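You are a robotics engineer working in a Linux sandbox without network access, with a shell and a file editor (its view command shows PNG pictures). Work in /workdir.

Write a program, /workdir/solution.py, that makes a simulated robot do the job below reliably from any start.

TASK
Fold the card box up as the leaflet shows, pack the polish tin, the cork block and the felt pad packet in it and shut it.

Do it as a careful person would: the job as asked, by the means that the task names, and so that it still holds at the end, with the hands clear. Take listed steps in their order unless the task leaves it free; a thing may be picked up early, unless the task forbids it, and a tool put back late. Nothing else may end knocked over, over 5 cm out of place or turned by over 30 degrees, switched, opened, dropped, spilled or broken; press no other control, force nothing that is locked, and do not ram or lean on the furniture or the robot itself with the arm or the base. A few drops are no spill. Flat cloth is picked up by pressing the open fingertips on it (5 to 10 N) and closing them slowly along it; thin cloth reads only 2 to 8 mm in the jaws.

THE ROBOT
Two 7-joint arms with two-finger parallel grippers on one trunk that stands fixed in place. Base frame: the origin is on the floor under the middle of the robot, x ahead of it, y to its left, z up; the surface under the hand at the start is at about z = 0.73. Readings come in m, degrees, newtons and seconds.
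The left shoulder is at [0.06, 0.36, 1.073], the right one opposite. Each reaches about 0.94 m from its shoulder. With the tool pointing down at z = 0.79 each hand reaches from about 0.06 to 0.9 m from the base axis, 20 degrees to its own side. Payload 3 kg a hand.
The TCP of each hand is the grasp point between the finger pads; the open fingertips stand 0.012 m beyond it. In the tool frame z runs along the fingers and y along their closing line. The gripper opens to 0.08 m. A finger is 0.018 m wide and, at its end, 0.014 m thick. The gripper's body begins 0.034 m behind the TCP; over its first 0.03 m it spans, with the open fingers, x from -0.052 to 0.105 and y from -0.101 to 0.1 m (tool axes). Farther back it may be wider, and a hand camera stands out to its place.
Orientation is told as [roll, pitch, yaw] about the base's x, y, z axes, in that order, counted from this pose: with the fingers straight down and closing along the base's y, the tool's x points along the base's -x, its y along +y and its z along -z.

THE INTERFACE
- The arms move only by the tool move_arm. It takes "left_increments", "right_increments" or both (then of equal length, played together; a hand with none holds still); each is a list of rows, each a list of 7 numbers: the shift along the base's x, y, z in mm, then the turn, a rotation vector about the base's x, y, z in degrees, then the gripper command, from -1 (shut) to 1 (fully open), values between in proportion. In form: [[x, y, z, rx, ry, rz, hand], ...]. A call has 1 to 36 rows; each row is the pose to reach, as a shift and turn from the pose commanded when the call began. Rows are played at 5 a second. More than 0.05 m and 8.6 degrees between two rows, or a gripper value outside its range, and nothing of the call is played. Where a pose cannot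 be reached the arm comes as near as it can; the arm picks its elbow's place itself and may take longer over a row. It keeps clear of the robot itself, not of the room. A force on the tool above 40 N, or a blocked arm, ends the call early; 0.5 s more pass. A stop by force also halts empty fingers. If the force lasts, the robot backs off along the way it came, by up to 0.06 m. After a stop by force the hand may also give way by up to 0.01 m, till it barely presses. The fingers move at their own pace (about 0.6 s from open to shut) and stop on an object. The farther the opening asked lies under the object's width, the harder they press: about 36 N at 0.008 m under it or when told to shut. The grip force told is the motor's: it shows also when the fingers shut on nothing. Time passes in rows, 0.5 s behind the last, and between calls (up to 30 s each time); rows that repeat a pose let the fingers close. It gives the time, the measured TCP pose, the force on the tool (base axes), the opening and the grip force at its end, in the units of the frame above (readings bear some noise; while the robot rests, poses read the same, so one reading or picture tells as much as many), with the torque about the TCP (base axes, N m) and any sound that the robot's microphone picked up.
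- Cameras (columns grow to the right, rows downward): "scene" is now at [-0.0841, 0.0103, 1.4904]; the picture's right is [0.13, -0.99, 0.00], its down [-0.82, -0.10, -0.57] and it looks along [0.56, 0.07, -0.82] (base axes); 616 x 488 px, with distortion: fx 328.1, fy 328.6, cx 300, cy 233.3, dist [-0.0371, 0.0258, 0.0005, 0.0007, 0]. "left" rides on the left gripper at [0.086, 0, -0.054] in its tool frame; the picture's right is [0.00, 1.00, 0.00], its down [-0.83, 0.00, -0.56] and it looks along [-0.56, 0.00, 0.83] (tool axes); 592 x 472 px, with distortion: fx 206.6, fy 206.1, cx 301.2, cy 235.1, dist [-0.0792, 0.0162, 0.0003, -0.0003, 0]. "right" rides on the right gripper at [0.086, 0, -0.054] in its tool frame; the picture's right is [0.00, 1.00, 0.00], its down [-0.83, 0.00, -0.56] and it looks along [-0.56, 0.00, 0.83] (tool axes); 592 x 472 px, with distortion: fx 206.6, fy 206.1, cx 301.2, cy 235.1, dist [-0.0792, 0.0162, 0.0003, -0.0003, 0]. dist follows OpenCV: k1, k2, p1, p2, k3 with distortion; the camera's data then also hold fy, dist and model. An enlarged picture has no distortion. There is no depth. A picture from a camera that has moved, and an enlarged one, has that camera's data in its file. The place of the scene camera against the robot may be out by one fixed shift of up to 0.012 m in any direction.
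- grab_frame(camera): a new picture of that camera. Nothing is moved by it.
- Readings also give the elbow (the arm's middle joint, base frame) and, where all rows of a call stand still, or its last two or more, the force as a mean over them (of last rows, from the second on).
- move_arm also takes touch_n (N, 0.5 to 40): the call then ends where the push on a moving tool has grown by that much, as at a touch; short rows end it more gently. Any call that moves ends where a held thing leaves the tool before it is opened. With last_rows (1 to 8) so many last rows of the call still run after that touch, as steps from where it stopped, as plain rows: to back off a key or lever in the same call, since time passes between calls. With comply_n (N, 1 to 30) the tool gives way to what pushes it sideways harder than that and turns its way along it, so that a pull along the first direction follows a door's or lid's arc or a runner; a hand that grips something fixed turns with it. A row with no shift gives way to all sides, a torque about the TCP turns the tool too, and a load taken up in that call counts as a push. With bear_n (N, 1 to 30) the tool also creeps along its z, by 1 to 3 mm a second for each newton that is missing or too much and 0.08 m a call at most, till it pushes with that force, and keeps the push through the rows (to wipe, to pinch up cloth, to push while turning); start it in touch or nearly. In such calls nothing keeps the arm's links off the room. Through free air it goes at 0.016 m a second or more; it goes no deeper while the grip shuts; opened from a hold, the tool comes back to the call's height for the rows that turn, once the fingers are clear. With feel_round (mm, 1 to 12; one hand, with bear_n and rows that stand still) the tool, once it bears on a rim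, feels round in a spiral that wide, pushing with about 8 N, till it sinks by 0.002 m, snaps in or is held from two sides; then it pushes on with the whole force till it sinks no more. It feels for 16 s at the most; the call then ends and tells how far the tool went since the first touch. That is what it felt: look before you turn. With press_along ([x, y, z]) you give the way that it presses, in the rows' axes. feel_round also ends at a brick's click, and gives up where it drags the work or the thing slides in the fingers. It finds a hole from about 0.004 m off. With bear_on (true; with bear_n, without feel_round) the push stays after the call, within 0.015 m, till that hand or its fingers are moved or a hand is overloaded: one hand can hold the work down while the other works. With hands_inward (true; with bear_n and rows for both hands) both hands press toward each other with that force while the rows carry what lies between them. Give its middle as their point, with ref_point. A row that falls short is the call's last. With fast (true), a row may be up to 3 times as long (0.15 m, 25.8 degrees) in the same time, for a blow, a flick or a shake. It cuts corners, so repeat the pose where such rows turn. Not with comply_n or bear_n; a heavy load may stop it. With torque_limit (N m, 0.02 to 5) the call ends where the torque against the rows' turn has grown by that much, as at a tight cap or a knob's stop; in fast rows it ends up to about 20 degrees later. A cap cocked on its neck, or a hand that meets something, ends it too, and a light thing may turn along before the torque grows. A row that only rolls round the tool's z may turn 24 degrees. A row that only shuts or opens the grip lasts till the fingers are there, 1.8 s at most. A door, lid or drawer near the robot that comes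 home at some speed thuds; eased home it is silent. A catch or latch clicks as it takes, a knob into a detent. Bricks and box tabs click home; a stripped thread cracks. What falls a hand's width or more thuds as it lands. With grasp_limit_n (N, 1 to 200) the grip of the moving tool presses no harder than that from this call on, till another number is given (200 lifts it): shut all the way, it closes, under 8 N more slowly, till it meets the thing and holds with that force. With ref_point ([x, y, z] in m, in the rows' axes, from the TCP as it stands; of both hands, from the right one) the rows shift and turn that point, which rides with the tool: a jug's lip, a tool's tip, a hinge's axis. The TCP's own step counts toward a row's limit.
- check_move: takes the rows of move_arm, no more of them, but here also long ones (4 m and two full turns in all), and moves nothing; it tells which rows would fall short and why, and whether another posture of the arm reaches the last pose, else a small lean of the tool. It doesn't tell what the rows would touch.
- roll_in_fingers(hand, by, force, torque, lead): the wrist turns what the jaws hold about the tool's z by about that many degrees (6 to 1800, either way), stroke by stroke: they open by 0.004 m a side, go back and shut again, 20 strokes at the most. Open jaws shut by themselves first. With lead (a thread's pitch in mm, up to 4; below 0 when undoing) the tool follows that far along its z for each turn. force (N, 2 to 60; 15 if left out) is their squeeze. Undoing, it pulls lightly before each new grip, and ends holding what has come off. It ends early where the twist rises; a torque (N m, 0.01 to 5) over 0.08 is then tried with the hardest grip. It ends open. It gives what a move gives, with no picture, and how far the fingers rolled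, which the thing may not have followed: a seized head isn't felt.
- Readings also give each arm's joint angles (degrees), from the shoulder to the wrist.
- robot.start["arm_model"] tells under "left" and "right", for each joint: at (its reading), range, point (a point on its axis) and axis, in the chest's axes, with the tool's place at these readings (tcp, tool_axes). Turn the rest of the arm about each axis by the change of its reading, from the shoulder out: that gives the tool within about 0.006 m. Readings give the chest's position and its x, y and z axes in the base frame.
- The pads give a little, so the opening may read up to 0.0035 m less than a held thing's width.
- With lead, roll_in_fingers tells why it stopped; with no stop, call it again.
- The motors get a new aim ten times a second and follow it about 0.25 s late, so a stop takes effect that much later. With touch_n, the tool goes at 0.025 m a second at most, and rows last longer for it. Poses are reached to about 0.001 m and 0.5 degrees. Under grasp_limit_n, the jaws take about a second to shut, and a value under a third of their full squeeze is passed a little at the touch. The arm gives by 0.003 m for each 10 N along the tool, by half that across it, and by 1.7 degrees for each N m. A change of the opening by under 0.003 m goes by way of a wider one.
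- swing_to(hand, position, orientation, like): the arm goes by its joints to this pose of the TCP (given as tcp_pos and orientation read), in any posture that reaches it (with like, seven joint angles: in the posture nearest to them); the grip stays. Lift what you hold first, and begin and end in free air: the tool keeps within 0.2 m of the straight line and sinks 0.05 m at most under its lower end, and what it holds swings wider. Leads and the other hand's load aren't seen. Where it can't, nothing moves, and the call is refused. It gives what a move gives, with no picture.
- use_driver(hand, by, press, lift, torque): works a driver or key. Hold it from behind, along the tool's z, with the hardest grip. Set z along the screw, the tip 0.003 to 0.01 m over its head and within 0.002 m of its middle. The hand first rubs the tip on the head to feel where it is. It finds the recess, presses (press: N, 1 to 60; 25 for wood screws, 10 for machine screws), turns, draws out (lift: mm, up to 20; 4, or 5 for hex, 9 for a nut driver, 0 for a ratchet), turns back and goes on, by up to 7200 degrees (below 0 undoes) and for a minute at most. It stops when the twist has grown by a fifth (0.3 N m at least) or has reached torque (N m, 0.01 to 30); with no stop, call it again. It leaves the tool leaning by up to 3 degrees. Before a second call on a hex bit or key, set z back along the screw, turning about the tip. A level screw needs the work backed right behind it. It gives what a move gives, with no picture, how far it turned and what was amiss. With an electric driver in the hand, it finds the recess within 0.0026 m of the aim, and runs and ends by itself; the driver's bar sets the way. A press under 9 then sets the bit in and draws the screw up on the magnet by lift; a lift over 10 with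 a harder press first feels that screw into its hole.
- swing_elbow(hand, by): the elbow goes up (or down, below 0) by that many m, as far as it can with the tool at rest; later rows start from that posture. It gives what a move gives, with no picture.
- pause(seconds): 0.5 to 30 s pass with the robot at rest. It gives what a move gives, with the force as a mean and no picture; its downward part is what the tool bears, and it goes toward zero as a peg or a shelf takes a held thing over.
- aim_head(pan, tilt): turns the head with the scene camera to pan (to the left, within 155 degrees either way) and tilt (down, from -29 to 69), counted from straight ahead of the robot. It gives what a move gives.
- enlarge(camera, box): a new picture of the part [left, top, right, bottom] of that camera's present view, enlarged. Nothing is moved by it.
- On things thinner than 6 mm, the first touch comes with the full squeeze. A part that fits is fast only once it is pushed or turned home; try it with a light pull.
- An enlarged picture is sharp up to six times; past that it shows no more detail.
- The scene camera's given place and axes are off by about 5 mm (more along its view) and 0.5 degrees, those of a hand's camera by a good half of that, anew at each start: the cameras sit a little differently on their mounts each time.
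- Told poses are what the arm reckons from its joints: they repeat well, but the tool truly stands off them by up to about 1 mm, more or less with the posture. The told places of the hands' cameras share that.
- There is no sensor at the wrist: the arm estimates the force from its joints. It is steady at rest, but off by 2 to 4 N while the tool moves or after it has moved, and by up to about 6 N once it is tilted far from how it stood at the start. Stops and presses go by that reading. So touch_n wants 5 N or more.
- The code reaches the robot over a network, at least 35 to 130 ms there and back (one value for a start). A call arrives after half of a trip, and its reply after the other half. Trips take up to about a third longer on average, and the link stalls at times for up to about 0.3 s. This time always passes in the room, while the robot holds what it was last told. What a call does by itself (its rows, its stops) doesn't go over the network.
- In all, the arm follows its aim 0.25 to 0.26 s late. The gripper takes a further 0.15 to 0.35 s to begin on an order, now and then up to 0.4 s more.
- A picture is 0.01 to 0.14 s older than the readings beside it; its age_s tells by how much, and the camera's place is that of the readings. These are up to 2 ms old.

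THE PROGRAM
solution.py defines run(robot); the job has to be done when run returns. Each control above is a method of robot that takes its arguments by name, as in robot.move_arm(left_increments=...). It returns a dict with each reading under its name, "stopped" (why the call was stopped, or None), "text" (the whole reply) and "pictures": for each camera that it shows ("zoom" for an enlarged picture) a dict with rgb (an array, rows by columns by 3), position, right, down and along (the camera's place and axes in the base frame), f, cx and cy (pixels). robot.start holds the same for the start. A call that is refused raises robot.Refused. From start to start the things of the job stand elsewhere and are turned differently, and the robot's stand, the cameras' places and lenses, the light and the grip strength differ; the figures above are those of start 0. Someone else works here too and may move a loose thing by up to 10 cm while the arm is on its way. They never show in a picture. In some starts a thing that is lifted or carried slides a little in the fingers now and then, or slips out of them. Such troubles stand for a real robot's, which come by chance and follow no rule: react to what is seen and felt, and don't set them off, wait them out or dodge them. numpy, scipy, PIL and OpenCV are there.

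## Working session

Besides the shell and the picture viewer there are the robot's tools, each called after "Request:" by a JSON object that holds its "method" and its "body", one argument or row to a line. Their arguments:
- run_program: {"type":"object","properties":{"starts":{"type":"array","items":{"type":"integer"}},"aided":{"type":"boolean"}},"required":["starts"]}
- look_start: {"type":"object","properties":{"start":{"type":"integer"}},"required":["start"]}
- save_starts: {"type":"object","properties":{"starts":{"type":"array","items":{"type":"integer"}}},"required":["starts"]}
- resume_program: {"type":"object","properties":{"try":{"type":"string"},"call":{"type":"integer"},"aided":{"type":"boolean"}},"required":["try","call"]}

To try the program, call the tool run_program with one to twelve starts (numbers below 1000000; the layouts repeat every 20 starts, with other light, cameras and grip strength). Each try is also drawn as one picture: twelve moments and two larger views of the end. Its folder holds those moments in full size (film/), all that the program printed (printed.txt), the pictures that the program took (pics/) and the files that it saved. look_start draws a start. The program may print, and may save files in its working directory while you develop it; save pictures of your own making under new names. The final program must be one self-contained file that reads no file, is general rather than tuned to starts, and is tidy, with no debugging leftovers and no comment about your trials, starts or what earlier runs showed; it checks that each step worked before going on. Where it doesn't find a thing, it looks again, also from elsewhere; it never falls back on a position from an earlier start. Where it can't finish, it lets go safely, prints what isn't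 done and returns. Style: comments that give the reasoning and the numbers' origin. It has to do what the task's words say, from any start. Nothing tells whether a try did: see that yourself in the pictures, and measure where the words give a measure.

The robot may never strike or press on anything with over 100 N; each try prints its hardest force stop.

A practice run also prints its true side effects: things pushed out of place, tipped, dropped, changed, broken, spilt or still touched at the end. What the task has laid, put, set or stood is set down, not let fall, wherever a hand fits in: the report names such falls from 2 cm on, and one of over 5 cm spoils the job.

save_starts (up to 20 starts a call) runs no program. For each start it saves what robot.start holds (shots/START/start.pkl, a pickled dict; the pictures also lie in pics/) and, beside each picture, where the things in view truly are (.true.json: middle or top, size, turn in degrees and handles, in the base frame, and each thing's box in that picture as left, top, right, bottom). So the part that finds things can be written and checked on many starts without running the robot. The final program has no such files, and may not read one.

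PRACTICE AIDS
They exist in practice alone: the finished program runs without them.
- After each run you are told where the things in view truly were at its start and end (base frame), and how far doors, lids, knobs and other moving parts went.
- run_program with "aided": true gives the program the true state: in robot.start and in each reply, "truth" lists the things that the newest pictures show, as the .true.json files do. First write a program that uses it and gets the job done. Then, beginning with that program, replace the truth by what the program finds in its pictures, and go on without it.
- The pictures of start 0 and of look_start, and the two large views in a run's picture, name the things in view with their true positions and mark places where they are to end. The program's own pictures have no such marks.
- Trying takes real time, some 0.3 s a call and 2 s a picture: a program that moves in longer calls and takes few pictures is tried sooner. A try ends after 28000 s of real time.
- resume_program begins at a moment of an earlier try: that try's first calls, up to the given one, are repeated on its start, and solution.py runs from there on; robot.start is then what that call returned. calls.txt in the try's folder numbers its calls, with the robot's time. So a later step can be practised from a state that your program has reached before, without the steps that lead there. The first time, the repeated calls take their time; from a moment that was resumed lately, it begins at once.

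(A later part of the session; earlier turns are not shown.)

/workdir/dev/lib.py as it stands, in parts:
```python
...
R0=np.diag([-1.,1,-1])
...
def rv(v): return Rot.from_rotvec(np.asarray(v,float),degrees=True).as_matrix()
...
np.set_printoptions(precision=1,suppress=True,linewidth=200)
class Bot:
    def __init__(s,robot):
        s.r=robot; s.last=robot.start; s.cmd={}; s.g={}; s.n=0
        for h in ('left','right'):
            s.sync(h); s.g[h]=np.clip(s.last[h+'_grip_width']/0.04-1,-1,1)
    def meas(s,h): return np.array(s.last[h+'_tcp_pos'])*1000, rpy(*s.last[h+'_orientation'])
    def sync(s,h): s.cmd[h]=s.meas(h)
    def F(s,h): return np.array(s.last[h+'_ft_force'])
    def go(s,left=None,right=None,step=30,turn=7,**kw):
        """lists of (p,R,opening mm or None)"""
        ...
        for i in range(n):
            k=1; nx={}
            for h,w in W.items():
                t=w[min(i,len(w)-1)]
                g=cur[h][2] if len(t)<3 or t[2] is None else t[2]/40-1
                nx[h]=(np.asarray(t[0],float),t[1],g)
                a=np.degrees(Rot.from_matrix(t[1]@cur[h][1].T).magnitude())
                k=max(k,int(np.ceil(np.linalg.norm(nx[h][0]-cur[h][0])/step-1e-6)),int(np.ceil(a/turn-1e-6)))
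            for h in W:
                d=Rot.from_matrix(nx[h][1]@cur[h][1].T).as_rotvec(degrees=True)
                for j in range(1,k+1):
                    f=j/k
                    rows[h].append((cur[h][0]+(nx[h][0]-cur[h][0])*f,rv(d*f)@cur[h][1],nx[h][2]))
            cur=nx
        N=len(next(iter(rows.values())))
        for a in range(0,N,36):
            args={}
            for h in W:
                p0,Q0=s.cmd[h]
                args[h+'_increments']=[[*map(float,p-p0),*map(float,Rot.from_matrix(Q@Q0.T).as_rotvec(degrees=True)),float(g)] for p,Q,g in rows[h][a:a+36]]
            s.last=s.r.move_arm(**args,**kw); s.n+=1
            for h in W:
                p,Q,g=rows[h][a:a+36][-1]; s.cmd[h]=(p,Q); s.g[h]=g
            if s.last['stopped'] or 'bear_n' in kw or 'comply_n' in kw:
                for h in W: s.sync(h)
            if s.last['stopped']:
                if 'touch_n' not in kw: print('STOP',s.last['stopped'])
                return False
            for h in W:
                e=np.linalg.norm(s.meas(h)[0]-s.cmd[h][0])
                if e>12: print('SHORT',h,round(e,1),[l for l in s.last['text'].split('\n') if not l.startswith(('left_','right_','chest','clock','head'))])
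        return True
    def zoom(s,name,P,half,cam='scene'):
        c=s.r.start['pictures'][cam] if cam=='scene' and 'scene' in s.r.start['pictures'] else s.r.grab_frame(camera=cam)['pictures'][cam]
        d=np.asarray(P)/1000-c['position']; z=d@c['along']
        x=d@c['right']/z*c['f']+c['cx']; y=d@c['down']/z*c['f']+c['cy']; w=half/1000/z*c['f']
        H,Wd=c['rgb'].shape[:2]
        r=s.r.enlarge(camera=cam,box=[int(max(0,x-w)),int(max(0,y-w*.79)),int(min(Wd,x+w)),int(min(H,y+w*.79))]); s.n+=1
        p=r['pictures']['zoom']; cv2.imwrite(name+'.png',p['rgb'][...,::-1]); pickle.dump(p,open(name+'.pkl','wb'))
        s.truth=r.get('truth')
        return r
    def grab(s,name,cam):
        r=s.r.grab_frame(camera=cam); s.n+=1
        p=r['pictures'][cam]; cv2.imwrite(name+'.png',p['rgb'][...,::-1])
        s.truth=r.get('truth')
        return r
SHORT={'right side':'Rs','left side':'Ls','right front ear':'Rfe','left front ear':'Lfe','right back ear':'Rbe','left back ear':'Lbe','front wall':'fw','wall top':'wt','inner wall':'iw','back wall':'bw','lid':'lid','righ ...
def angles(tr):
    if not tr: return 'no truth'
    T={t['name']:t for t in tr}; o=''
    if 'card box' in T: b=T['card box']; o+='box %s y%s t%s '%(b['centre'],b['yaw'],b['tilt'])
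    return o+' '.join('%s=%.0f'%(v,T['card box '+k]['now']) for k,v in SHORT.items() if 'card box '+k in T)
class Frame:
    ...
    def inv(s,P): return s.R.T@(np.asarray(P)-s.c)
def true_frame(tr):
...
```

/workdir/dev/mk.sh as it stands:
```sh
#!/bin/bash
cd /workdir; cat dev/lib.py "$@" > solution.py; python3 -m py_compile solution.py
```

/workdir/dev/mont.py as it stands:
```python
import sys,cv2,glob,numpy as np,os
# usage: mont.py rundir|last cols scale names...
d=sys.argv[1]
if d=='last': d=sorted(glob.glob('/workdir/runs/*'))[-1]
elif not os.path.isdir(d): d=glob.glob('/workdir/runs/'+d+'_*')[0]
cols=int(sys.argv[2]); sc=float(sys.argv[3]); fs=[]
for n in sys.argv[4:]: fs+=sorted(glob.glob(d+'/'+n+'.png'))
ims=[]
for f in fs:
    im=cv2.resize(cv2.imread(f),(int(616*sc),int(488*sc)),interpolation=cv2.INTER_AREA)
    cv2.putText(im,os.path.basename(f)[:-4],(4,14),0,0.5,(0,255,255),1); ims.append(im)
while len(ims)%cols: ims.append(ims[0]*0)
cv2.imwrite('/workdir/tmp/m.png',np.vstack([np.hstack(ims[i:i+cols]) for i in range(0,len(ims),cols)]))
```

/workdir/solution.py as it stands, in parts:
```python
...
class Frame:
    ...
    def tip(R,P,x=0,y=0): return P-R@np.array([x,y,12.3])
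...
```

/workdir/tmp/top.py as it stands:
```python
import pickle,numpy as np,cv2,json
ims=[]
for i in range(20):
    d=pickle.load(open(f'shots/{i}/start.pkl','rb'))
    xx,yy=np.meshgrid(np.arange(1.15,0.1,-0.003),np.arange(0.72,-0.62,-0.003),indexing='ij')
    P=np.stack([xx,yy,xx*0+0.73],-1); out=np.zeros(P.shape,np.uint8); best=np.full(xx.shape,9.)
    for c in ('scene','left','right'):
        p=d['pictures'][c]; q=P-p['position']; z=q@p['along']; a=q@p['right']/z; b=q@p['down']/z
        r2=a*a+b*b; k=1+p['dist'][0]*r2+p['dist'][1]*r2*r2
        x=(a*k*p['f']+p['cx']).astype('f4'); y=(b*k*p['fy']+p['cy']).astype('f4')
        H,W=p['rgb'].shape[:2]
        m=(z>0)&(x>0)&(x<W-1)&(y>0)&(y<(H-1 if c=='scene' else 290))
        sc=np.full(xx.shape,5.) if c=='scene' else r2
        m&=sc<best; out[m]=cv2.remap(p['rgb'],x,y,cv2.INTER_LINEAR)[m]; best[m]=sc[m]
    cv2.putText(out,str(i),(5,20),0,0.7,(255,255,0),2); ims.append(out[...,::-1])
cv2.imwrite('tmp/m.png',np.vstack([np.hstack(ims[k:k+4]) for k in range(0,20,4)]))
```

View /workdir/tmp/m.png

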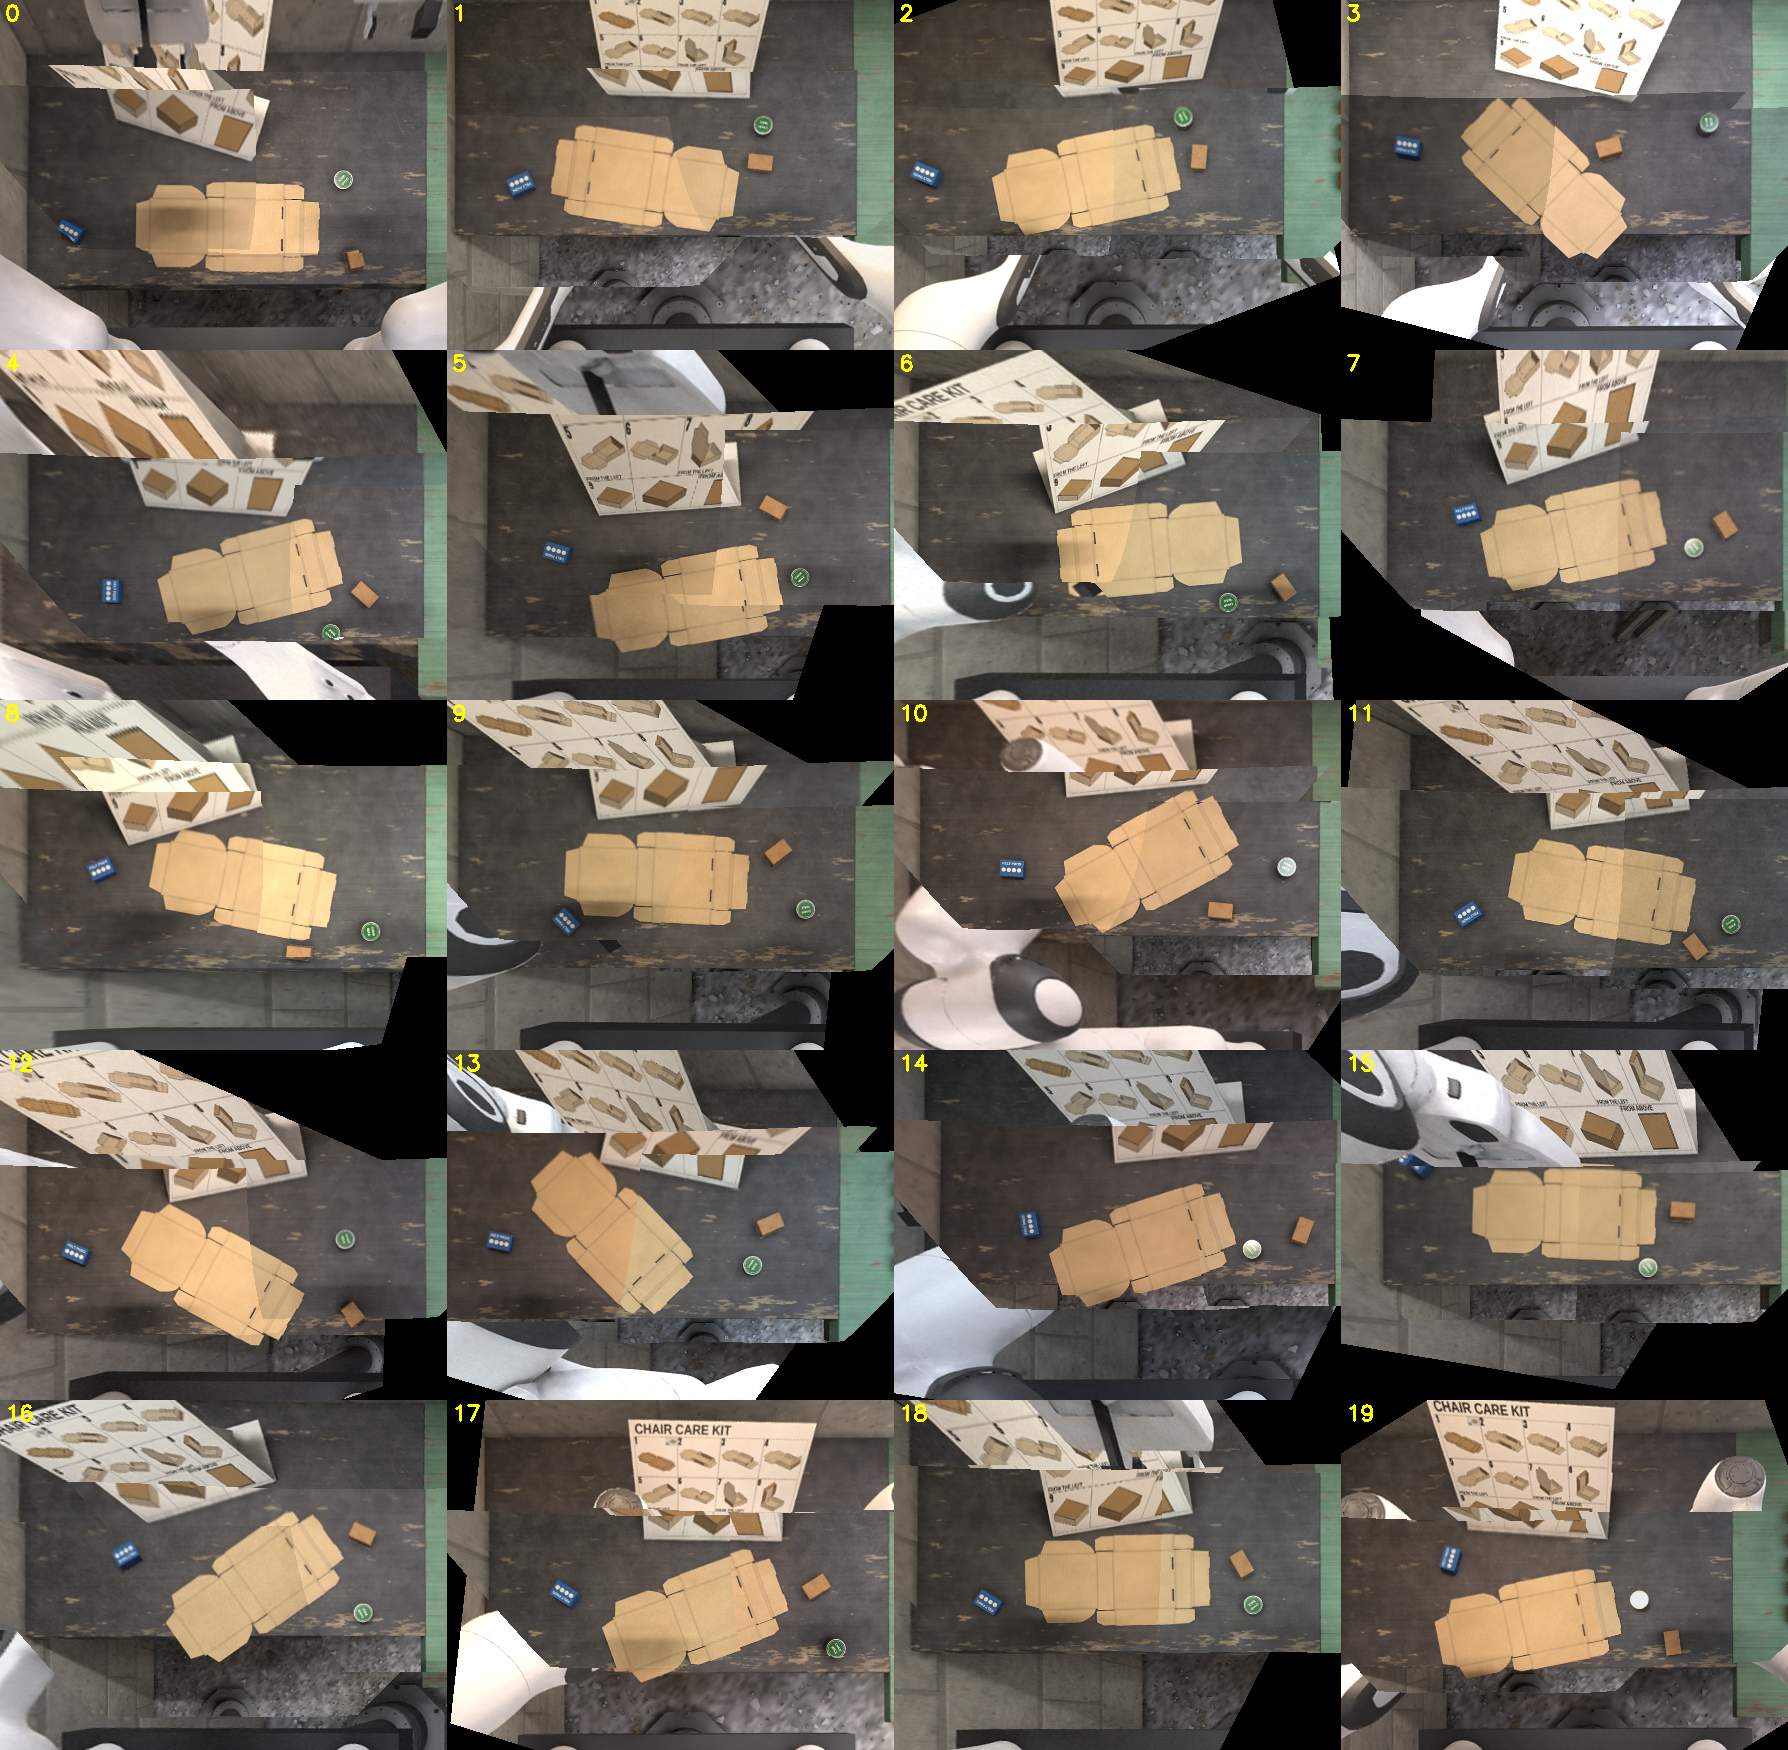

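```bash
cd /workdir
python3 - <<'EOF'
s=open('/workdir/dev/lib.py').read()
s=s.replace("class Bot:",'''from scipy.spatial import cKDTree
def _box(x0,x1,y0,y1,z0,z1,d=6):
    g=np.stack(np.meshgrid(*[np.linspace(a,b,max(2,int((b-a)/d)+1)) for a,b in((x0,x1),(y0,y1),(z0,z1))],indexing='ij'),-1)
    m=np.ones(g.shape[:3],bool); m[1:-1,1:-1,1:-1]=False
    return g[m]
_palm=_box(-31,31,-102,102,-112,-36,8); _palm[:,0]*=np.interp(_palm[:,2],[-112,-60,-36],[1,.9,.7])
_cam=_box(-16,16,-16,16,-16,16)@rv([0,34,0])+[88,0,-68]
_wr=np.array([[47*np.cos(a),47*np.sin(a),z] for a in np.linspace(0,6.28,30) for z in range(-300,-110,10)])
_BODY=np.vstack([_palm,_cam,_box(30,80,-6,6,-105,-75),_box(-52,-30,-16,16,-86,-44),_wr])
_up=_box(-10.5,10.5,0,26,-36,-6,5); _up[:,1]*=np.interp(_up[:,2],[-36,-24,-6],[1,1,14/26])
_FING=np.vstack([_box(-9,9,0,14,-6,12.3,5),_up])
def hand_pts(p,R,g):
    f=_FING+[0,(g+1)*20,0]
    return np.vstack([f,f*[1,-1,1],_BODY])@R.T+p
class Bot:''')
s=s.replace("""        N=len(next(iter(rows.values())))
""","""        N=len(next(iter(rows.values())))
        dm=999; zm=999
        for i in list(range(0,N,2))+[N-1]:
            P=[hand_pts(*(rows[h][i] if h in W else (*s.cmd[h],s.g[h]))) for h in ('left','right')]
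            dm=min(dm,cKDTree(P[0]).query(P[1],distance_upper_bound=30)[0].min()); zm=min(zm,min(q[2*len(_FING):,2].min() for q in P)-730)
        if dm<12 or zm<6: print('CLEAR hands %.0f table %.0f (call %d)'%(dm,zm,s.n+1))
        if dm<4 and not getattr(s,'dry',0): raise RuntimeError('hands collide')
""")
s=s.replace("    def zoom(","""    def st(s,tag=''):
        print('#%d'%s.n,tag,'L',s.F('left'),'R',s.F('right'),angles(s.last.get('truth')),s.snd())
    def snd(s): return ' '.join(l for l in s.last['text'].split('\\n') if 'sound' in l or 'click' in l or 'heard' in l)
    def zoom(""")
s=s.replace("for k,v in SHORT.items() if 'card box '+k in T)","for k,v in SHORT.items() if 'card box '+k in T and abs(T['card box '+k]['now'])>0.5)")
s=s.replace("o+='box %s y%s t%s '%(b['centre'],b['yaw'],b['tilt'])","o+='box %d,%d,%d y%d t%d '%(*[round(1000*x) for x in b['centre']],b['yaw'],b['tilt'])")
s=s.replace("c=s.r.start['pictures'][cam] if cam=='scene' and 'scene' in s.r.start['pictures'] else s.r.grab_frame(camera=cam)['pictures'][cam]",
"""if not hasattr(s,'sc'):
            s.sc=s.r.start['pictures'].get('scene')
            if s.sc is None: s.sc=s.r.grab_frame(camera='scene')['pictures']['scene']; s.n+=1
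        c=s.sc""")
s+='''def tip(R,P,x=0,y=0,z=12.3): return P-R@np.array([x,y,z])
'''
open('/workdir/dev/lib.py','w').write(s)
EOF
cat > dev/e3.py <<'EOF'
def run(robot):
    b=Bot(robot); f=true_frame(robot.start['truth']); print(f.c,f.yaw)
    b.zoom('a00',f.p(0,80,0),400); print([t['name'][9:] for t in b.truth])
    def pair(x,z,lean=0,w=80):
        Rf=f.R@rv([0,lean,0])@R0; Rn=f.R@rv([0,-lean*0.6,0])@R0
        return (tip(Rf,f.p(86.5+x,0,z),9),Rf,w),(tip(Rn,f.p(-86.5-x,0,z),-9),Rn,w)
    def sq(pts,**k):
        P=[pair(*p) for p in pts]; return b.go(left=[p[0] for p in P],right=[p[1] for p in P],**k)
    sq([(56,200),(56,30),(56,6)]); sq([(56,0.7)]*2,step=3)
    print(f.inv(b.meas('left')[0]),f.inv(b.meas('right')[0])); b.st('pre')
    for x in (46,43,41):
        sq([(x,.7)]*3,step=3); b.st(x)
    for x,z in ((40.5,5),(40,10),(39,15),(37,20),(35,24)):
        sq([(x,z)]*3,step=6); b.st((x,z))
    sq([(55,24),(55,2)]); b.st('rel')
    sq([(46,2),(43,2)],step=4); b.st('in')
    for x,z,l in ((41,8,3),(38,14,8),(33,19,14),(27,22,20),(20,22,20)):
        sq([(x,z,l)]*3,step=6); b.st((x,z))
    prev=(20,22,20)
    for p in ((10,24,20),(0,28,20),(-10,28,22),(-20,27,26),(-30,24,32),(-36,18,34)):
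        sq([prev,p,p,p],step=6); b.st(p)
        sq([(20,22,20),(40,18,20)],step=12); b.st('   rel')
    b.last=robot.pause(seconds=10); b.st('10s')
EOF
cat > dev/dry.py <<'EOF'
# kinematic dry run of solution.py: only clearance warnings mean anything
import sys,pickle,json,numpy as np
sys.path.insert(0,'/workdir'); import solution as S
from scipy.spatial.transform import Rotation as Rot
i=sys.argv[1]; st=pickle.load(open(f'/workdir/shots/{i}/start.pkl','rb'))
T={}
for c in ['scene','left','right']:
    for t in json.load(open(f'/workdir/shots/{i}/pics/000_{c}.true.json'))['things']: T[t['name']]=t
st['truth']=list(T.values())
class R:
    start=st; cur=dict(st); rows=0
    def move_arm(s,**k):
        c=dict(s.cur)
        for h in('left','right'):
            if h+'_increments' in k:
                r=k[h+'_increments'][-1]; c[h+'_tcp_pos']=list(np.array(c[h+'_tcp_pos'])+np.array(r[:3])/1000)
                c[h+'_orientation']=list((Rot.from_rotvec(r[3:6],degrees=True)*Rot.from_euler('xyz',c[h+'_orientation'],degrees=True)).as_euler('xyz',degrees=True)); n=len(k[h+'_increments'])
        s.rows+=n+2.5; s.cur=c; return c
    def pause(s,**k): return s.cur
S.Bot.dry=1; S.Bot.zoom=lambda s,*a,**k: setattr(s,'truth',st['truth']); S.Bot.grab=S.Bot.zoom; S.Bot.st=lambda s,t='':None
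r=R(); S.run(r); print('time',r.rows/5)
EOF
dev/mk.sh dev/e3.py; python3 dev/dry.py 8 | grep -E 'CLEAR|time|Error'
```

```text
time 49.7
```

Request:
{"method": "run_program", "body": {
  "starts": [8],
  "aided": true
}}

```text
start 8: the program ran to its end; ended at 63 s after 31 calls; force stops 0; side effects: none; picture: runs/009_start8/film.png
truly, at the start (base frame, m): card box middle [0.583, -0.083, 0.731], turned -11.0 degrees; polish tin middle [0.458, -0.388, 0.74], turned -171.0 degrees; card box inside top [0.584, -0.081, 0.733], turned -11.0 degrees; cork block middle [0.392, -0.18, 0.739], turned 84.0 degrees; felt pad packet middle [0.63, 0.411, 0.74], turned -66.0 degrees; card box lid middle [0.626, 0.139, 0.731], turned to 0.0 degrees (shut 90.0, open 0.0); card box lid flap middle [0.645, 0.244, 0.731], turned to 0.0 degrees (shut 90.0, open 0.0); card box left lid wing middle [0.527, 0.161, 0.731], turned to 0.0 degrees (shut 90.0, open 0.0); card box right lid wing middle [0.725, 0.124, 0.731], turned to 0.0 degrees (shut 90.0, open 0.0); card box back wall middle [0.605, 0.031, 0.731], turned to 0.0 degrees (shut 90.0, open 0.0); card box left back ear middle [0.496, 0.051, 0.731], turned to 0.0 degrees (shut 90.0, open 0.0); leaflet middle [0.86, 0.164, 0.863], turned -73.0 degrees; card box right back ear middle [0.713, 0.01, 0.731], turned to 0.0 degrees (shut 90.0, open 0.0); card box inner wall middle [0.552, -0.25, 0.731], turned to 0.0 degrees (shut 90.0, open 0.0); card box wall top middle [0.557, -0.224, 0.731], turned to 0.0 degrees (shut 90.0, open 0.0); card box right front ear middle [0.67, -0.219, 0.732], turned to -0.0 degrees (shut 90.0, open 0.0)
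truly, at the end (base frame, m): card box middle [0.583, -0.083, 0.731], turned -11.0 degrees; polish tin middle [0.458, -0.388, 0.74], turned -171.0 degrees; card box inside top [0.584, -0.081, 0.733], turned -11.0 degrees; cork block middle [0.392, -0.18, 0.739], turned 84.0 degrees; felt pad packet middle [0.63, 0.411, 0.74], turned -66.0 degrees; card box right side middle [0.692, -0.103, 0.731], turned to -0.0 degrees (shut 90.0, open 0.0); card box left side middle [0.475, -0.062, 0.731], turned to 0.0 degrees (shut 90.0, open 0.0); card box right back ear middle [0.713, 0.01, 0.731], turned to 0.0 degrees (shut 90.0, open 0.0); card box left front ear middle [0.453, -0.178, 0.731], turned to 0.0 degrees (shut 90.0, open 0.0); card box right front ear middle [0.67, -0.219, 0.732], turned to -0.0 degrees (shut 90.0, open 0.0); card box left back ear middle [0.496, 0.051, 0.731], turned to 0.0 degrees (shut 90.0, open 0.0); card box back wall middle [0.605, 0.031, 0.731], turned to 0.0 degrees (shut 90.0, open 0.0); card box front wall middle [0.562, -0.197, 0.731], turned to 0.0 degrees (shut 90.0, open 0.0); card box wall top middle [0.557, -0.224, 0.731], turned to 0.0 degrees (shut 90.0, open 0.0); card box right lid wing middle [0.725, 0.124, 0.731], turned to 0.0 degrees (shut 90.0, open 0.0); card box inner wall middle [0.552, -0.25, 0.731], turned to 0.0 degrees (shut 90.0, open 0.0)
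truly, parts that move: card box lid turns from 90 (shut) to 0 (open) degrees: 0 at the start, 0 to 0 on the way, 0 at the end; card box lid flap turns from 90 (shut) to 0 (open) degrees: 0 at the start, 0 to 0 on the way, 0 at the end; card box left lid wing turns from 90 (shut) to 0 (open) degrees: 0 at the start, 0 to 0 on the way, 0 at the end; card box right lid wing turns from 90 (shut) to 0 (open) degrees: 0 at the start, 0 to 0 on the way, 0 at the end; card box back wall turns from 90 (shut) to 0 (open) degrees: 0 at the start, 0 to 0 on the way, 0 at the end; card box left back ear turns from 90 (shut) to 0 (open) degrees: 0 at the start, 0 to 0 on the way, 0 at the end; card box right back ear turns from 90 (shut) to 0 (open) degrees: 0 at the start, 0 to 0 on the way, 0 at the end; card box inner wall turns from 90 (shut) to 0 (open) degrees: 0 at the start, 0 to 0 on the way, 0 at the end
-90.0]", "right joints allow a turn about the tool's z of: [60.0, -270.0]"]
#24    rel L [0.  1.6 0.9] R [ 1.4 -0.6  1.4] box 583,-83,731 y-11 t0  
SHORT left 191.3 ["left joints allow a turn about the tool's z of: [250.0, -20.0]", "right joints allow a turn about the tool's z of: [50.0, -270.0]"]
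SHORT right 198.4 ["left joints allow a turn about the tool's z of: [250.0, -20.0]", "right joints allow a turn about the tool's z of: [50.0, -270.0]"]
#25 (-20, 27, 26) L [ 0.9  0.6 -0.3] R [-1.4  1.1  1.1] box 583,-83,731 y-11 t0  
SHORT left 191.1 ["left joints allow a turn about the tool's z of: [240.0, -90.0]", "right joints allow a turn about the tool's z of: [60.0, -270.0]"]
SHORT right 198.5 ["left joints allow a turn about the tool's z of: [240.0, -90.0]", "right joints allow a turn about the tool's z of: [60.0, -270.0]"]
#26    rel L [ 0.3 -0.5 -0.1] R [-0.1  1.8  1.8] box 583,-83,731 y-11 t0  
SHORT left 191.4 ["left joints allow a turn about the tool's z of: [250.0, -80.0]", "right joints allow a turn about the tool's z of: [50.0, -270.0]"]
SHORT right 198.4 ["left joints allow a turn about the tool's z of: [250.0, -80.0]", "right joints allow a turn about the tool's z of: [50.0, -270.0]"]
#27 (-30, 24, 32) L [ 1.9 -2.  -0.3] R [-2.5  1.9  0.1] box 583,-83,731 y-11 t0  
SHORT left 191.7 ["left joints allow a turn about the tool's z of: [240.0, -90.0]", "right joints allow a turn about the tool's z of: [60.0, -270.0]"]
SHORT right 198.8 ["left joints allow a turn about the tool's z of: [240.0, -90.0]", "right joints allow a turn about the tool's z of: [60.0, -270.0]"]
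#28    rel L [1.  0.1 1.5] R [-0.8  0.3 -0.1] box 583,-83,731 y-11 t0  
SHORT left 191.2 ["left joints allow a turn about the tool's z of: [250.0, -90.0]", "right joints allow a turn about the tool's z of: [50.0, -280.0]"]
SHORT right 199.1 ["left joints allow a turn about the tool's z of: [250.0, -90.0]", "right joints allow a turn about the tool's z of: [50.0, -280.0]"]
#29 (-36, 18, 34) L [ 5.3  0.3 -1.2] R [-7.7  1.1  0.9] box 583,-83,731 y-11 t0  
SHORT left 191.1 ["left joints allow a turn about the tool's z of: [240.0, -90.0]", "right joints allow a turn about the tool's z of: [60.0, -270.0]"]
SHORT right 198.7 ["left joints allow a turn about the tool's z of: [240.0, -90.0]", "right joints allow a turn about the tool's z of: [60.0, -270.0]"]
#30    rel L [-1.1  0.   0. ] R [2.5 0.2 0.3] box 583,-83,731 y-11 t0  
#30 10s L [1.2 0.3 1.6] R [ 1.3 -0.3  0.3] box 583,-83,731 y-11 t0
```

```bash
cd /workdir; d=$(ls -d runs/* | tail -1); ls $d/film; python3 dev/mont.py last 3 0.7 'film/0[3579]*' 'film/1*'
```

```text
00_0s.png
01_6s.png
02_12s.png
03_17s.png
04_22s.png
05_30s.png
06_36s.png
07_41s.png
08_46s.png
09_52s.png
10_63s.png
11_63s.png
```

View /workdir/tmp/m.png

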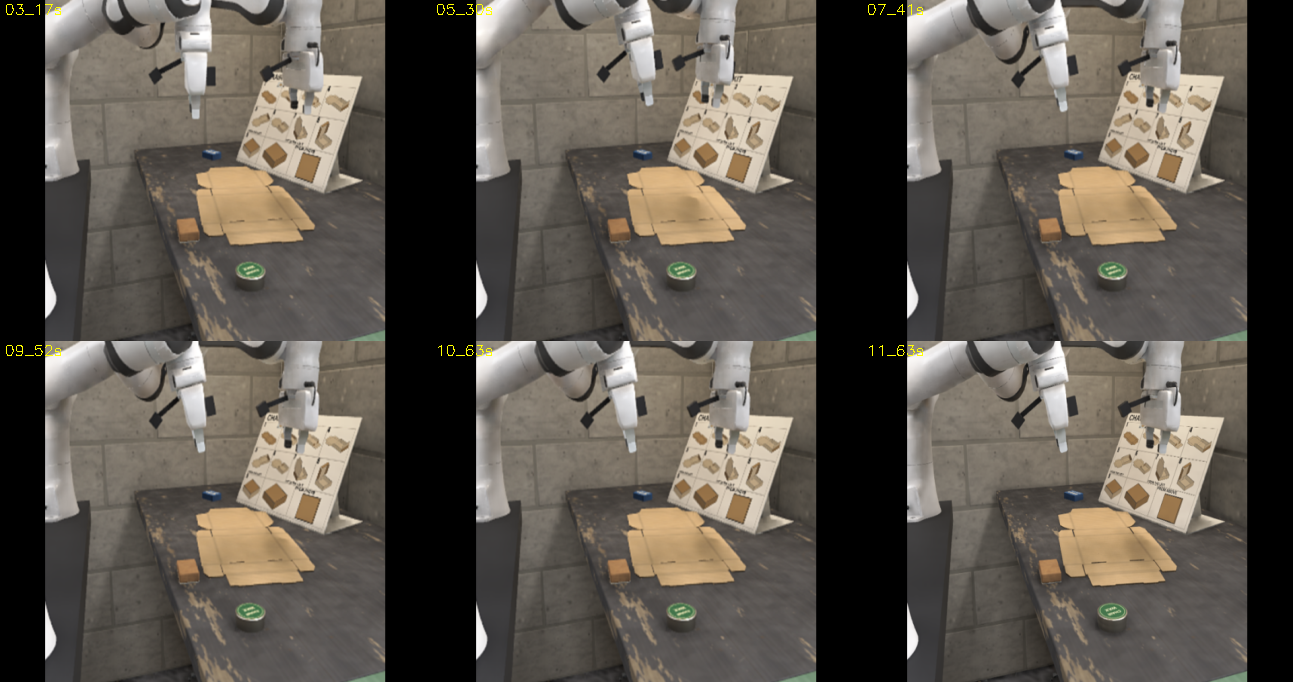

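```bash
cd /workdir; d=$(ls -d runs/* | tail -1); head -12 $d/printed.txt | cut -c1-600; head -5 $d/calls.txt | cut -c1-500
```

```text
[583. -83. 730.] -10.878604766482539
['', 'n', 'inside', 'k', 'packet', 'lid', 'lid flap', 'left lid wing', 'right lid wing', 'back wall', 'left back ear', '', 'right back ear', 'inner wall', 'wall top', 'right front ear']
SHORT left 198.0 ['left hand out of reach, approached as far as the arm can: row 13 (row 13: the arm would meet the other arm; short by 0.021 m and 1.0 degrees)', 'right hand out of reach, approached as far as the arm can: row 13 (row 13: the arm would meet the other arm; short by 0.013 m and 0.0 degrees)', "left joints allow a turn about the tool's z of: [240.0, 0.0]", "right joints allow a turn about the tool's z of: [70.0, -250.0]"]
SHORT right 198.8 ['left hand out of reach, approached as far as the arm can: row 13 (row 13: the arm would meet the other arm; short by 0.021 m and 1.0 degrees)', 'right hand out of reach, approached as far as the arm can: row 13 (row 13: the arm would meet the other arm; short by 0.013 m and 0.0 degrees)', "left joints allow a turn about the tool's z of: [240.0, 0.0]", "right joints allow a turn about the tool's z of: [70.0, -250.0]"]
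SHORT left 198.2 ["left joints allow a turn about the tool's z of: [240.0, -10.0]", "right joints allow a turn about the tool's z of: [70.0, -250.0]"]
SHORT right 198.9 ["left joints allow a turn about the tool's z of: [240.0, -10.0]", "right joints allow a turn about the tool's z of: [70.0, -250.0]"]
[138.7  17.3 210. ] [-144.5   -9.7  211.5]
#3 pre L [-0.1  0.7  2.6] R [-1.4 -0.2  0.8] box 583,-83,731 y-11 t0  
SHORT left 198.2 ["left joints allow a turn about the tool's z of: [240.0, 0.0]", "right joints allow a turn about the tool's z of: [70.0, -250.0]"]
SHORT right 198.5 ["left joints allow a turn about the tool's z of: [240.0, 0.0]", "right joints allow a turn about the tool's z of: [70.0, -250.0]"]
#4 46 L [ 0.7 -0.7  0.6] R [-2.5 -0.4  0.3] box 583,-83,731 y-11 t0  
SHORT left 198.1 ["left joints allow a turn about the tool's z of: [240.0, -20.0]", "right joints allow a turn about the tool's z of: [70.0, -250.0]"]
1 0.1 s enlarge
2 3.5 s move_arm
3 4.6 s move_arm
4 6.5 s move_arm
5 8.0 s move_arm
```

```bash
cd /workdir
python3 - <<'EOF'
s=open('/workdir/dev/lib.py').read()
a=s.index("            for h in W:\n                e=np"); c=s.index("        return True")
s=s[:a]+'''            ex=[l for l in s.last['text'].split('\\n') if 'out of reach' in l]
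            if ex: print(ex,s.last['left_joint angles'],s.last['right_joint angles']); raise RuntimeError('short')
'''+s[c:]
s=s.replace("print('STOP',s.last['stopped'])","print('STOP',s.last['stopped'][:130])")
open('/workdir/dev/lib.py','w').write(s)
s=open('/workdir/dev/e3.py').read()
s=s.replace("""    b.zoom('a00',f.p(0,80,0),400); print([t['name'][9:] for t in b.truth])
""","""    b.go(right=[([480,-330,1000],R0,80)],left=[([480,330,1000],R0,80)])
    b.grab('a00','scene'); print([t['name'][9:] for t in b.truth])
    g=Frame([525,0],0)
    b.go(left=[(f.p(0,60,100),f.R@R0,80),(f.p(0,60,22),f.R@R0,80)])
    b.go(left=[(f.p(0,60,13),f.R@R0,80)]*2,step=3); b.st('press')
    b.go(left=[(g.p(0,60,13),g.R@R0,80)],step=10); b.st('drag')
    b.go(left=[(g.p(0,60,80),g.R@R0,80)]); b.st('up')
    f=true_frame(b.last['truth']); print(f.c,f.yaw)
""").replace("f.p(86.5+x,0,z)","f.p(86.5+x,35,z)").replace("f.p(-86.5-x,0,z)","f.p(-86.5-x,-35,z)").replace("(56,200)","(56,80)")
open('/workdir/dev/e3.py','w').write(s)
EOF
dev/mk.sh dev/e3.py; python3 dev/dry.py 18 | grep -E 'CLEAR|time|Error'
```

```text
time 59.0
```

Request:
{"method": "run_program", "body": {
  "starts": [18],
  "aided": true
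}}

```text
start 18: the program crashed; ended at 36 s after 25 calls; force stops 0; side effects: care box left side is still touched; care box right side is still touched; picture: runs/010_start18/film.png
truly, at the start (base frame, m): card box middle [0.617, -0.029, 0.731], turned 1.0 degrees; polish tin middle [0.541, -0.353, 0.74], turned 129.0 degrees; card box inside top [0.617, -0.027, 0.733], turned 1.0 degrees; cork block middle [0.659, -0.32, 0.739], turned 30.0 degrees; felt pad packet middle [0.55, 0.424, 0.74], turned 58.0 degrees; card box lid middle [0.612, 0.198, 0.731], turned to 0.0 degrees (shut 90.0, open 0.0); card box right lid wing middle [0.713, 0.203, 0.731], turned to 0.0 degrees (shut 90.0, open 0.0); card box left lid wing middle [0.511, 0.199, 0.731], turned to 0.0 degrees (shut 90.0, open 0.0); card box back wall middle [0.615, 0.087, 0.731], turned to -0.0 degrees (shut 90.0, open 0.0); card box lid flap middle [0.61, 0.303, 0.731], turned to 0.0 degrees (shut 90.0, open 0.0); card box right back ear middle [0.725, 0.089, 0.731], turned to 0.0 degrees (shut 90.0, open 0.0); card box left back ear middle [0.504, 0.084, 0.731], turned to 0.0 degrees (shut 90.0, open 0.0); card box inner wall middle [0.621, -0.199, 0.731], turned to 0.0 degrees (shut 90.0, open 0.0); leaflet middle [0.875, 0.05, 0.863], turned -80.0 degrees; card box wall top middle [0.62, -0.172, 0.731], turned to -0.0 degrees (shut 90.0, open 0.0); card box front wall middle [0.62, -0.144, 0.731], turned to -0.0 degrees (shut 90.0, open 0.0)
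truly, at the end (base frame, m): card box middle [0.595, -0.021, 0.736], turned 1.0 degrees; polish tin middle [0.541, -0.353, 0.74], turned 129.0 degrees; card box inside top [0.595, -0.019, 0.738], turned 1.0 degrees; cork block middle [0.659, -0.32, 0.739], turned 30.0 degrees; felt pad packet middle [0.55, 0.424, 0.74], turned 58.0 degrees; card box right side middle [0.692, -0.019, 0.754], turned to 64.9 degrees (shut 90.0, open 0.0); card box left side middle [0.487, -0.024, 0.751], turned to 24.5 degrees (shut 90.0, open 0.0); card box right back ear middle [0.69, 0.096, 0.754], turned to 0.2 degrees (shut 90.0, open 0.0); card box left front ear middle [0.49, -0.141, 0.751], turned to 0.0 degrees (shut 90.0, open 0.0); card box back wall middle [0.592, 0.095, 0.736], turned to 0.1 degrees (shut 90.0, open 0.0); card box right front ear middle [0.695, -0.136, 0.754], turned to -0.1 degrees (shut 90.0, open 0.0); card box left back ear middle [0.484, 0.091, 0.751], turned to 0.1 degrees (shut 90.0, open 0.0); card box front wall middle [0.598, -0.137, 0.736], turned to 0.1 degrees (shut 90.0, open 0.0); leaflet middle [0.875, 0.05, 0.863], turned -80.0 degrees; card box wall top middle [0.598, -0.164, 0.736], turned to 0.0 degrees (shut 90.0, open 0.0); card box inner wall middle [0.599, -0.191, 0.736], turned to 0.0 degrees (shut 90.0, open 0.0)
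truly, parts that move: card box lid turns from 90 (shut) to 0 (open) degrees: 0 at the start, 0 to 0 on the way, 0 at the end; card box right lid wing turns from 90 (shut) to 0 (open) degrees: 0 at the start, 0 to 0.1 on the way, 0.1 at the end; card box left lid wing turns from 90 (shut) to 0 (open) degrees: 0 at the start, 0 to 0.1 on the way, 0.1 at the end; card box back wall turns from 90 (shut) to 0 (open) degrees: -0 at the start, -1.7 to 0.6 on the way, 0.1 at the end; card box lid flap turns from 90 (shut) to 0 (open) degrees: 0 at the start, 0 to 0 on the way, 0 at the end; card box right back ear turns from 90 (shut) to 0 (open) degrees: 0 at the start, 0 to 0.2 on the way, 0.2 at the end; card box left back ear turns from 90 (shut) to 0 (open) degrees: 0 at the start, 0 to 0.1 on the way, 0.1 at the end; card box inner wall turns from 90 (shut) to 0 (open) degrees: 0 at the start, 0 to 0 on the way, 0 at the end
51.8  -34.6   13.4]
#8 pre L [0.6 1.  1.8] R [ 2.  -1.2  2.3] box 584,-22,731 y1 t0  
#9 46 L [4.9 0.1 1.5] R [-3.8 -1.3  4.2] box 584,-21,732 y1 t0  
#10 43 L [10.9  1.4  1.5] R [-9.9 -1.4  5.8] box 584,-21,732 y1 t0  
#11 41 L [16.3  2.4  1.8] R [-14.8  -2.9   7.7] box 584,-20,733 y1 t1  
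#12 (40.5, 5) L [14.7  2.5  1. ] R [-14.1  -3.1   3.1] box 584,-21,736 y2 t1  
#13 (40, 10) L [16.3  2.9  0.6] R [-15.5  -3.7   2.5] box 584,-20,741 y2 t1 bw=-1 
#14 (39, 15) L [17.3  3.1  0.7] R [-16.9  -3.7   1.1] box 584,-21,746 y2 t2 bw=-2 
#15 (37, 20) L [21.1  2.8  0.9] R [-20.4  -4.1  -0.2] box 584,-20,750 y2 t2 Ls=2 bw=-2 
#16 (35, 24) L [15.5  3.1  1.8] R [-15.9  -3.5   5.1] box 583,-20,735 y2 t2 Rs=20 Ls=30 bw=1 
#17 rel L [-0.2  0.4 -0.1] R [ 2.1 -0.5  1.3] box 584,-22,732 y1 t0 Rs=11 Ls=10 
#18 in L [ 7.2  1.3 -0.5] R [-6.8 -0.6  2.6] box 584,-22,731 y1 t0 Rs=14 Ls=10 
#19 (41, 8) L [8.4 2.1 0.9] R [-7.8 -1.8  2.6] box 585,-21,731 y1 t0 Rs=21 Ls=17 
#20 (38, 14) L [9.7 2.4 0.6] R [-8.1 -2.6  2.4] box 585,-21,732 y2 t0 Rs=28 Ls=24 
#21 (33, 19) L [12.1  2.6  2.2] R [-10.5  -3.6   1.8] box 586,-21,731 y2 t0 Rs=38 Ls=32 
#22 (27, 22) L [6.8 1.1 1.7] R [-6.5 -2.   0.4] box 592,-20,732 y2 t0 Rs=57 Ls=36 
#23 (20, 22) L [7.7 1.8 7.8] R [-11.6  -2.8   5.2] box 596,-21,731 y2 t0 Rs=68 Ls=38 
#24 (10, 24, 20) L [ 6.3  0.  -0.3] R [-7.5 -1.5  4.1] box 603,-21,732 y2 t0 Rs=104 Ls=46 
['left hand out of reach, approached as far as the arm can: row 2 (row 2: the arm is stretched; short by 0.004 m and 0.0 degrees)'] [22.5, 81.9, 10.4, 28.8, -1.7, 87.4, 27.1] [46.4, 29.0, -11.3, 138.9, -29.2, 3.4, 64.8]
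Traceback (most recent call last):
  File "solution.py", line 141, in run
    sq([(20,22,20),(40,18,20)],step=12); b.st('   rel')
    ~~^^^^^^^^^^^^^^^^^^^^^^^^^^^^^^^^^
  File "solution.py", line 127, in sq
    P=[pair(*p) for p in pts]; return b.go(left=[p[0] for p in P],right=[p[1] for p in P],**k)
                                      ~~~~^^^^^^^^^^^^^^^^^^^^^^^^^^^^^^^^^^^^^^^^^^^^^^^^^^^^
  File "solution.py", line 70, in go
    if ex: print(ex,s.last['left_joint angles'],s.last['right_joint angles']); raise RuntimeError('short')
                                                                               ^^^^^^^^^^^^^^^^^^^^^^^^^^^
RuntimeError: short
```

```bash
cd /workdir; d=$(ls -d runs/* | tail -1); head -16 $d/printed.txt | cut -c1-300; python3 dev/mont.py last 3 0.7 'film/0[35789]*' 'film/11*'
```

```text
[617. -29. 730.] 1.2811616946420656
['', 'n', 'inside', 'k', 'packet', 'lid flap', 'left lid wing', 'left front ear', 'lid', 'inner wall', 'wall top', 'front wall', 'left back ear', 'right lid wing', 'back wall', 'left side']
#4 press L [-0.8  0.6  5.1] R [ 0.4 -0.8  1.8] box 617,-29,731 y1 t0  
#5 drag L [ 2.9 -0.9  5.8] R [ 1.  -1.2  3.1] box 585,-22,731 y1 t0  
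#6 up L [ 0.3 -0.4  1.6] R [ 1.1 -0.9  2.4] box 584,-22,731 y1 t0  
[584. -22. 730.] 0.8184554616886146
[151.7  35.1  13.2] [-151.8  -34.6   13.4]
#8 pre L [0.6 1.  1.8] R [ 2.  -1.2  2.3] box 584,-22,731 y1 t0  
#9 46 L [4.9 0.1 1.5] R [-3.8 -1.3  4.2] box 584,-21,732 y1 t0  
#10 43 L [10.9  1.4  1.5] R [-9.9 -1.4  5.8] box 584,-21,732 y1 t0  
#11 41 L [16.3  2.4  1.8] R [-14.8  -2.9   7.7] box 584,-20,733 y1 t1  
#12 (40.5, 5) L [14.7  2.5  1. ] R [-14.1  -3.1   3.1] box 584,-21,736 y2 t1  
#13 (40, 10) L [16.3  2.9  0.6] R [-15.5  -3.7   2.5] box 584,-20,741 y2 t1 bw=-1 
#14 (39, 15) L [17.3  3.1  0.7] R [-16.9  -3.7   1.1] box 584,-21,746 y2 t2 bw=-2 
#15 (37, 20) L [21.1  2.8  0.9] R [-20.4  -4.1  -0.2] box 584,-20,750 y2 t2 Ls=2 bw=-2 
#16 (35, 24) L [15.5  3.1  1.8] R [-15.9  -3.5   5.1] box 583,-20,735 y2 t2 Rs=20 Ls=30 bw=1 
```

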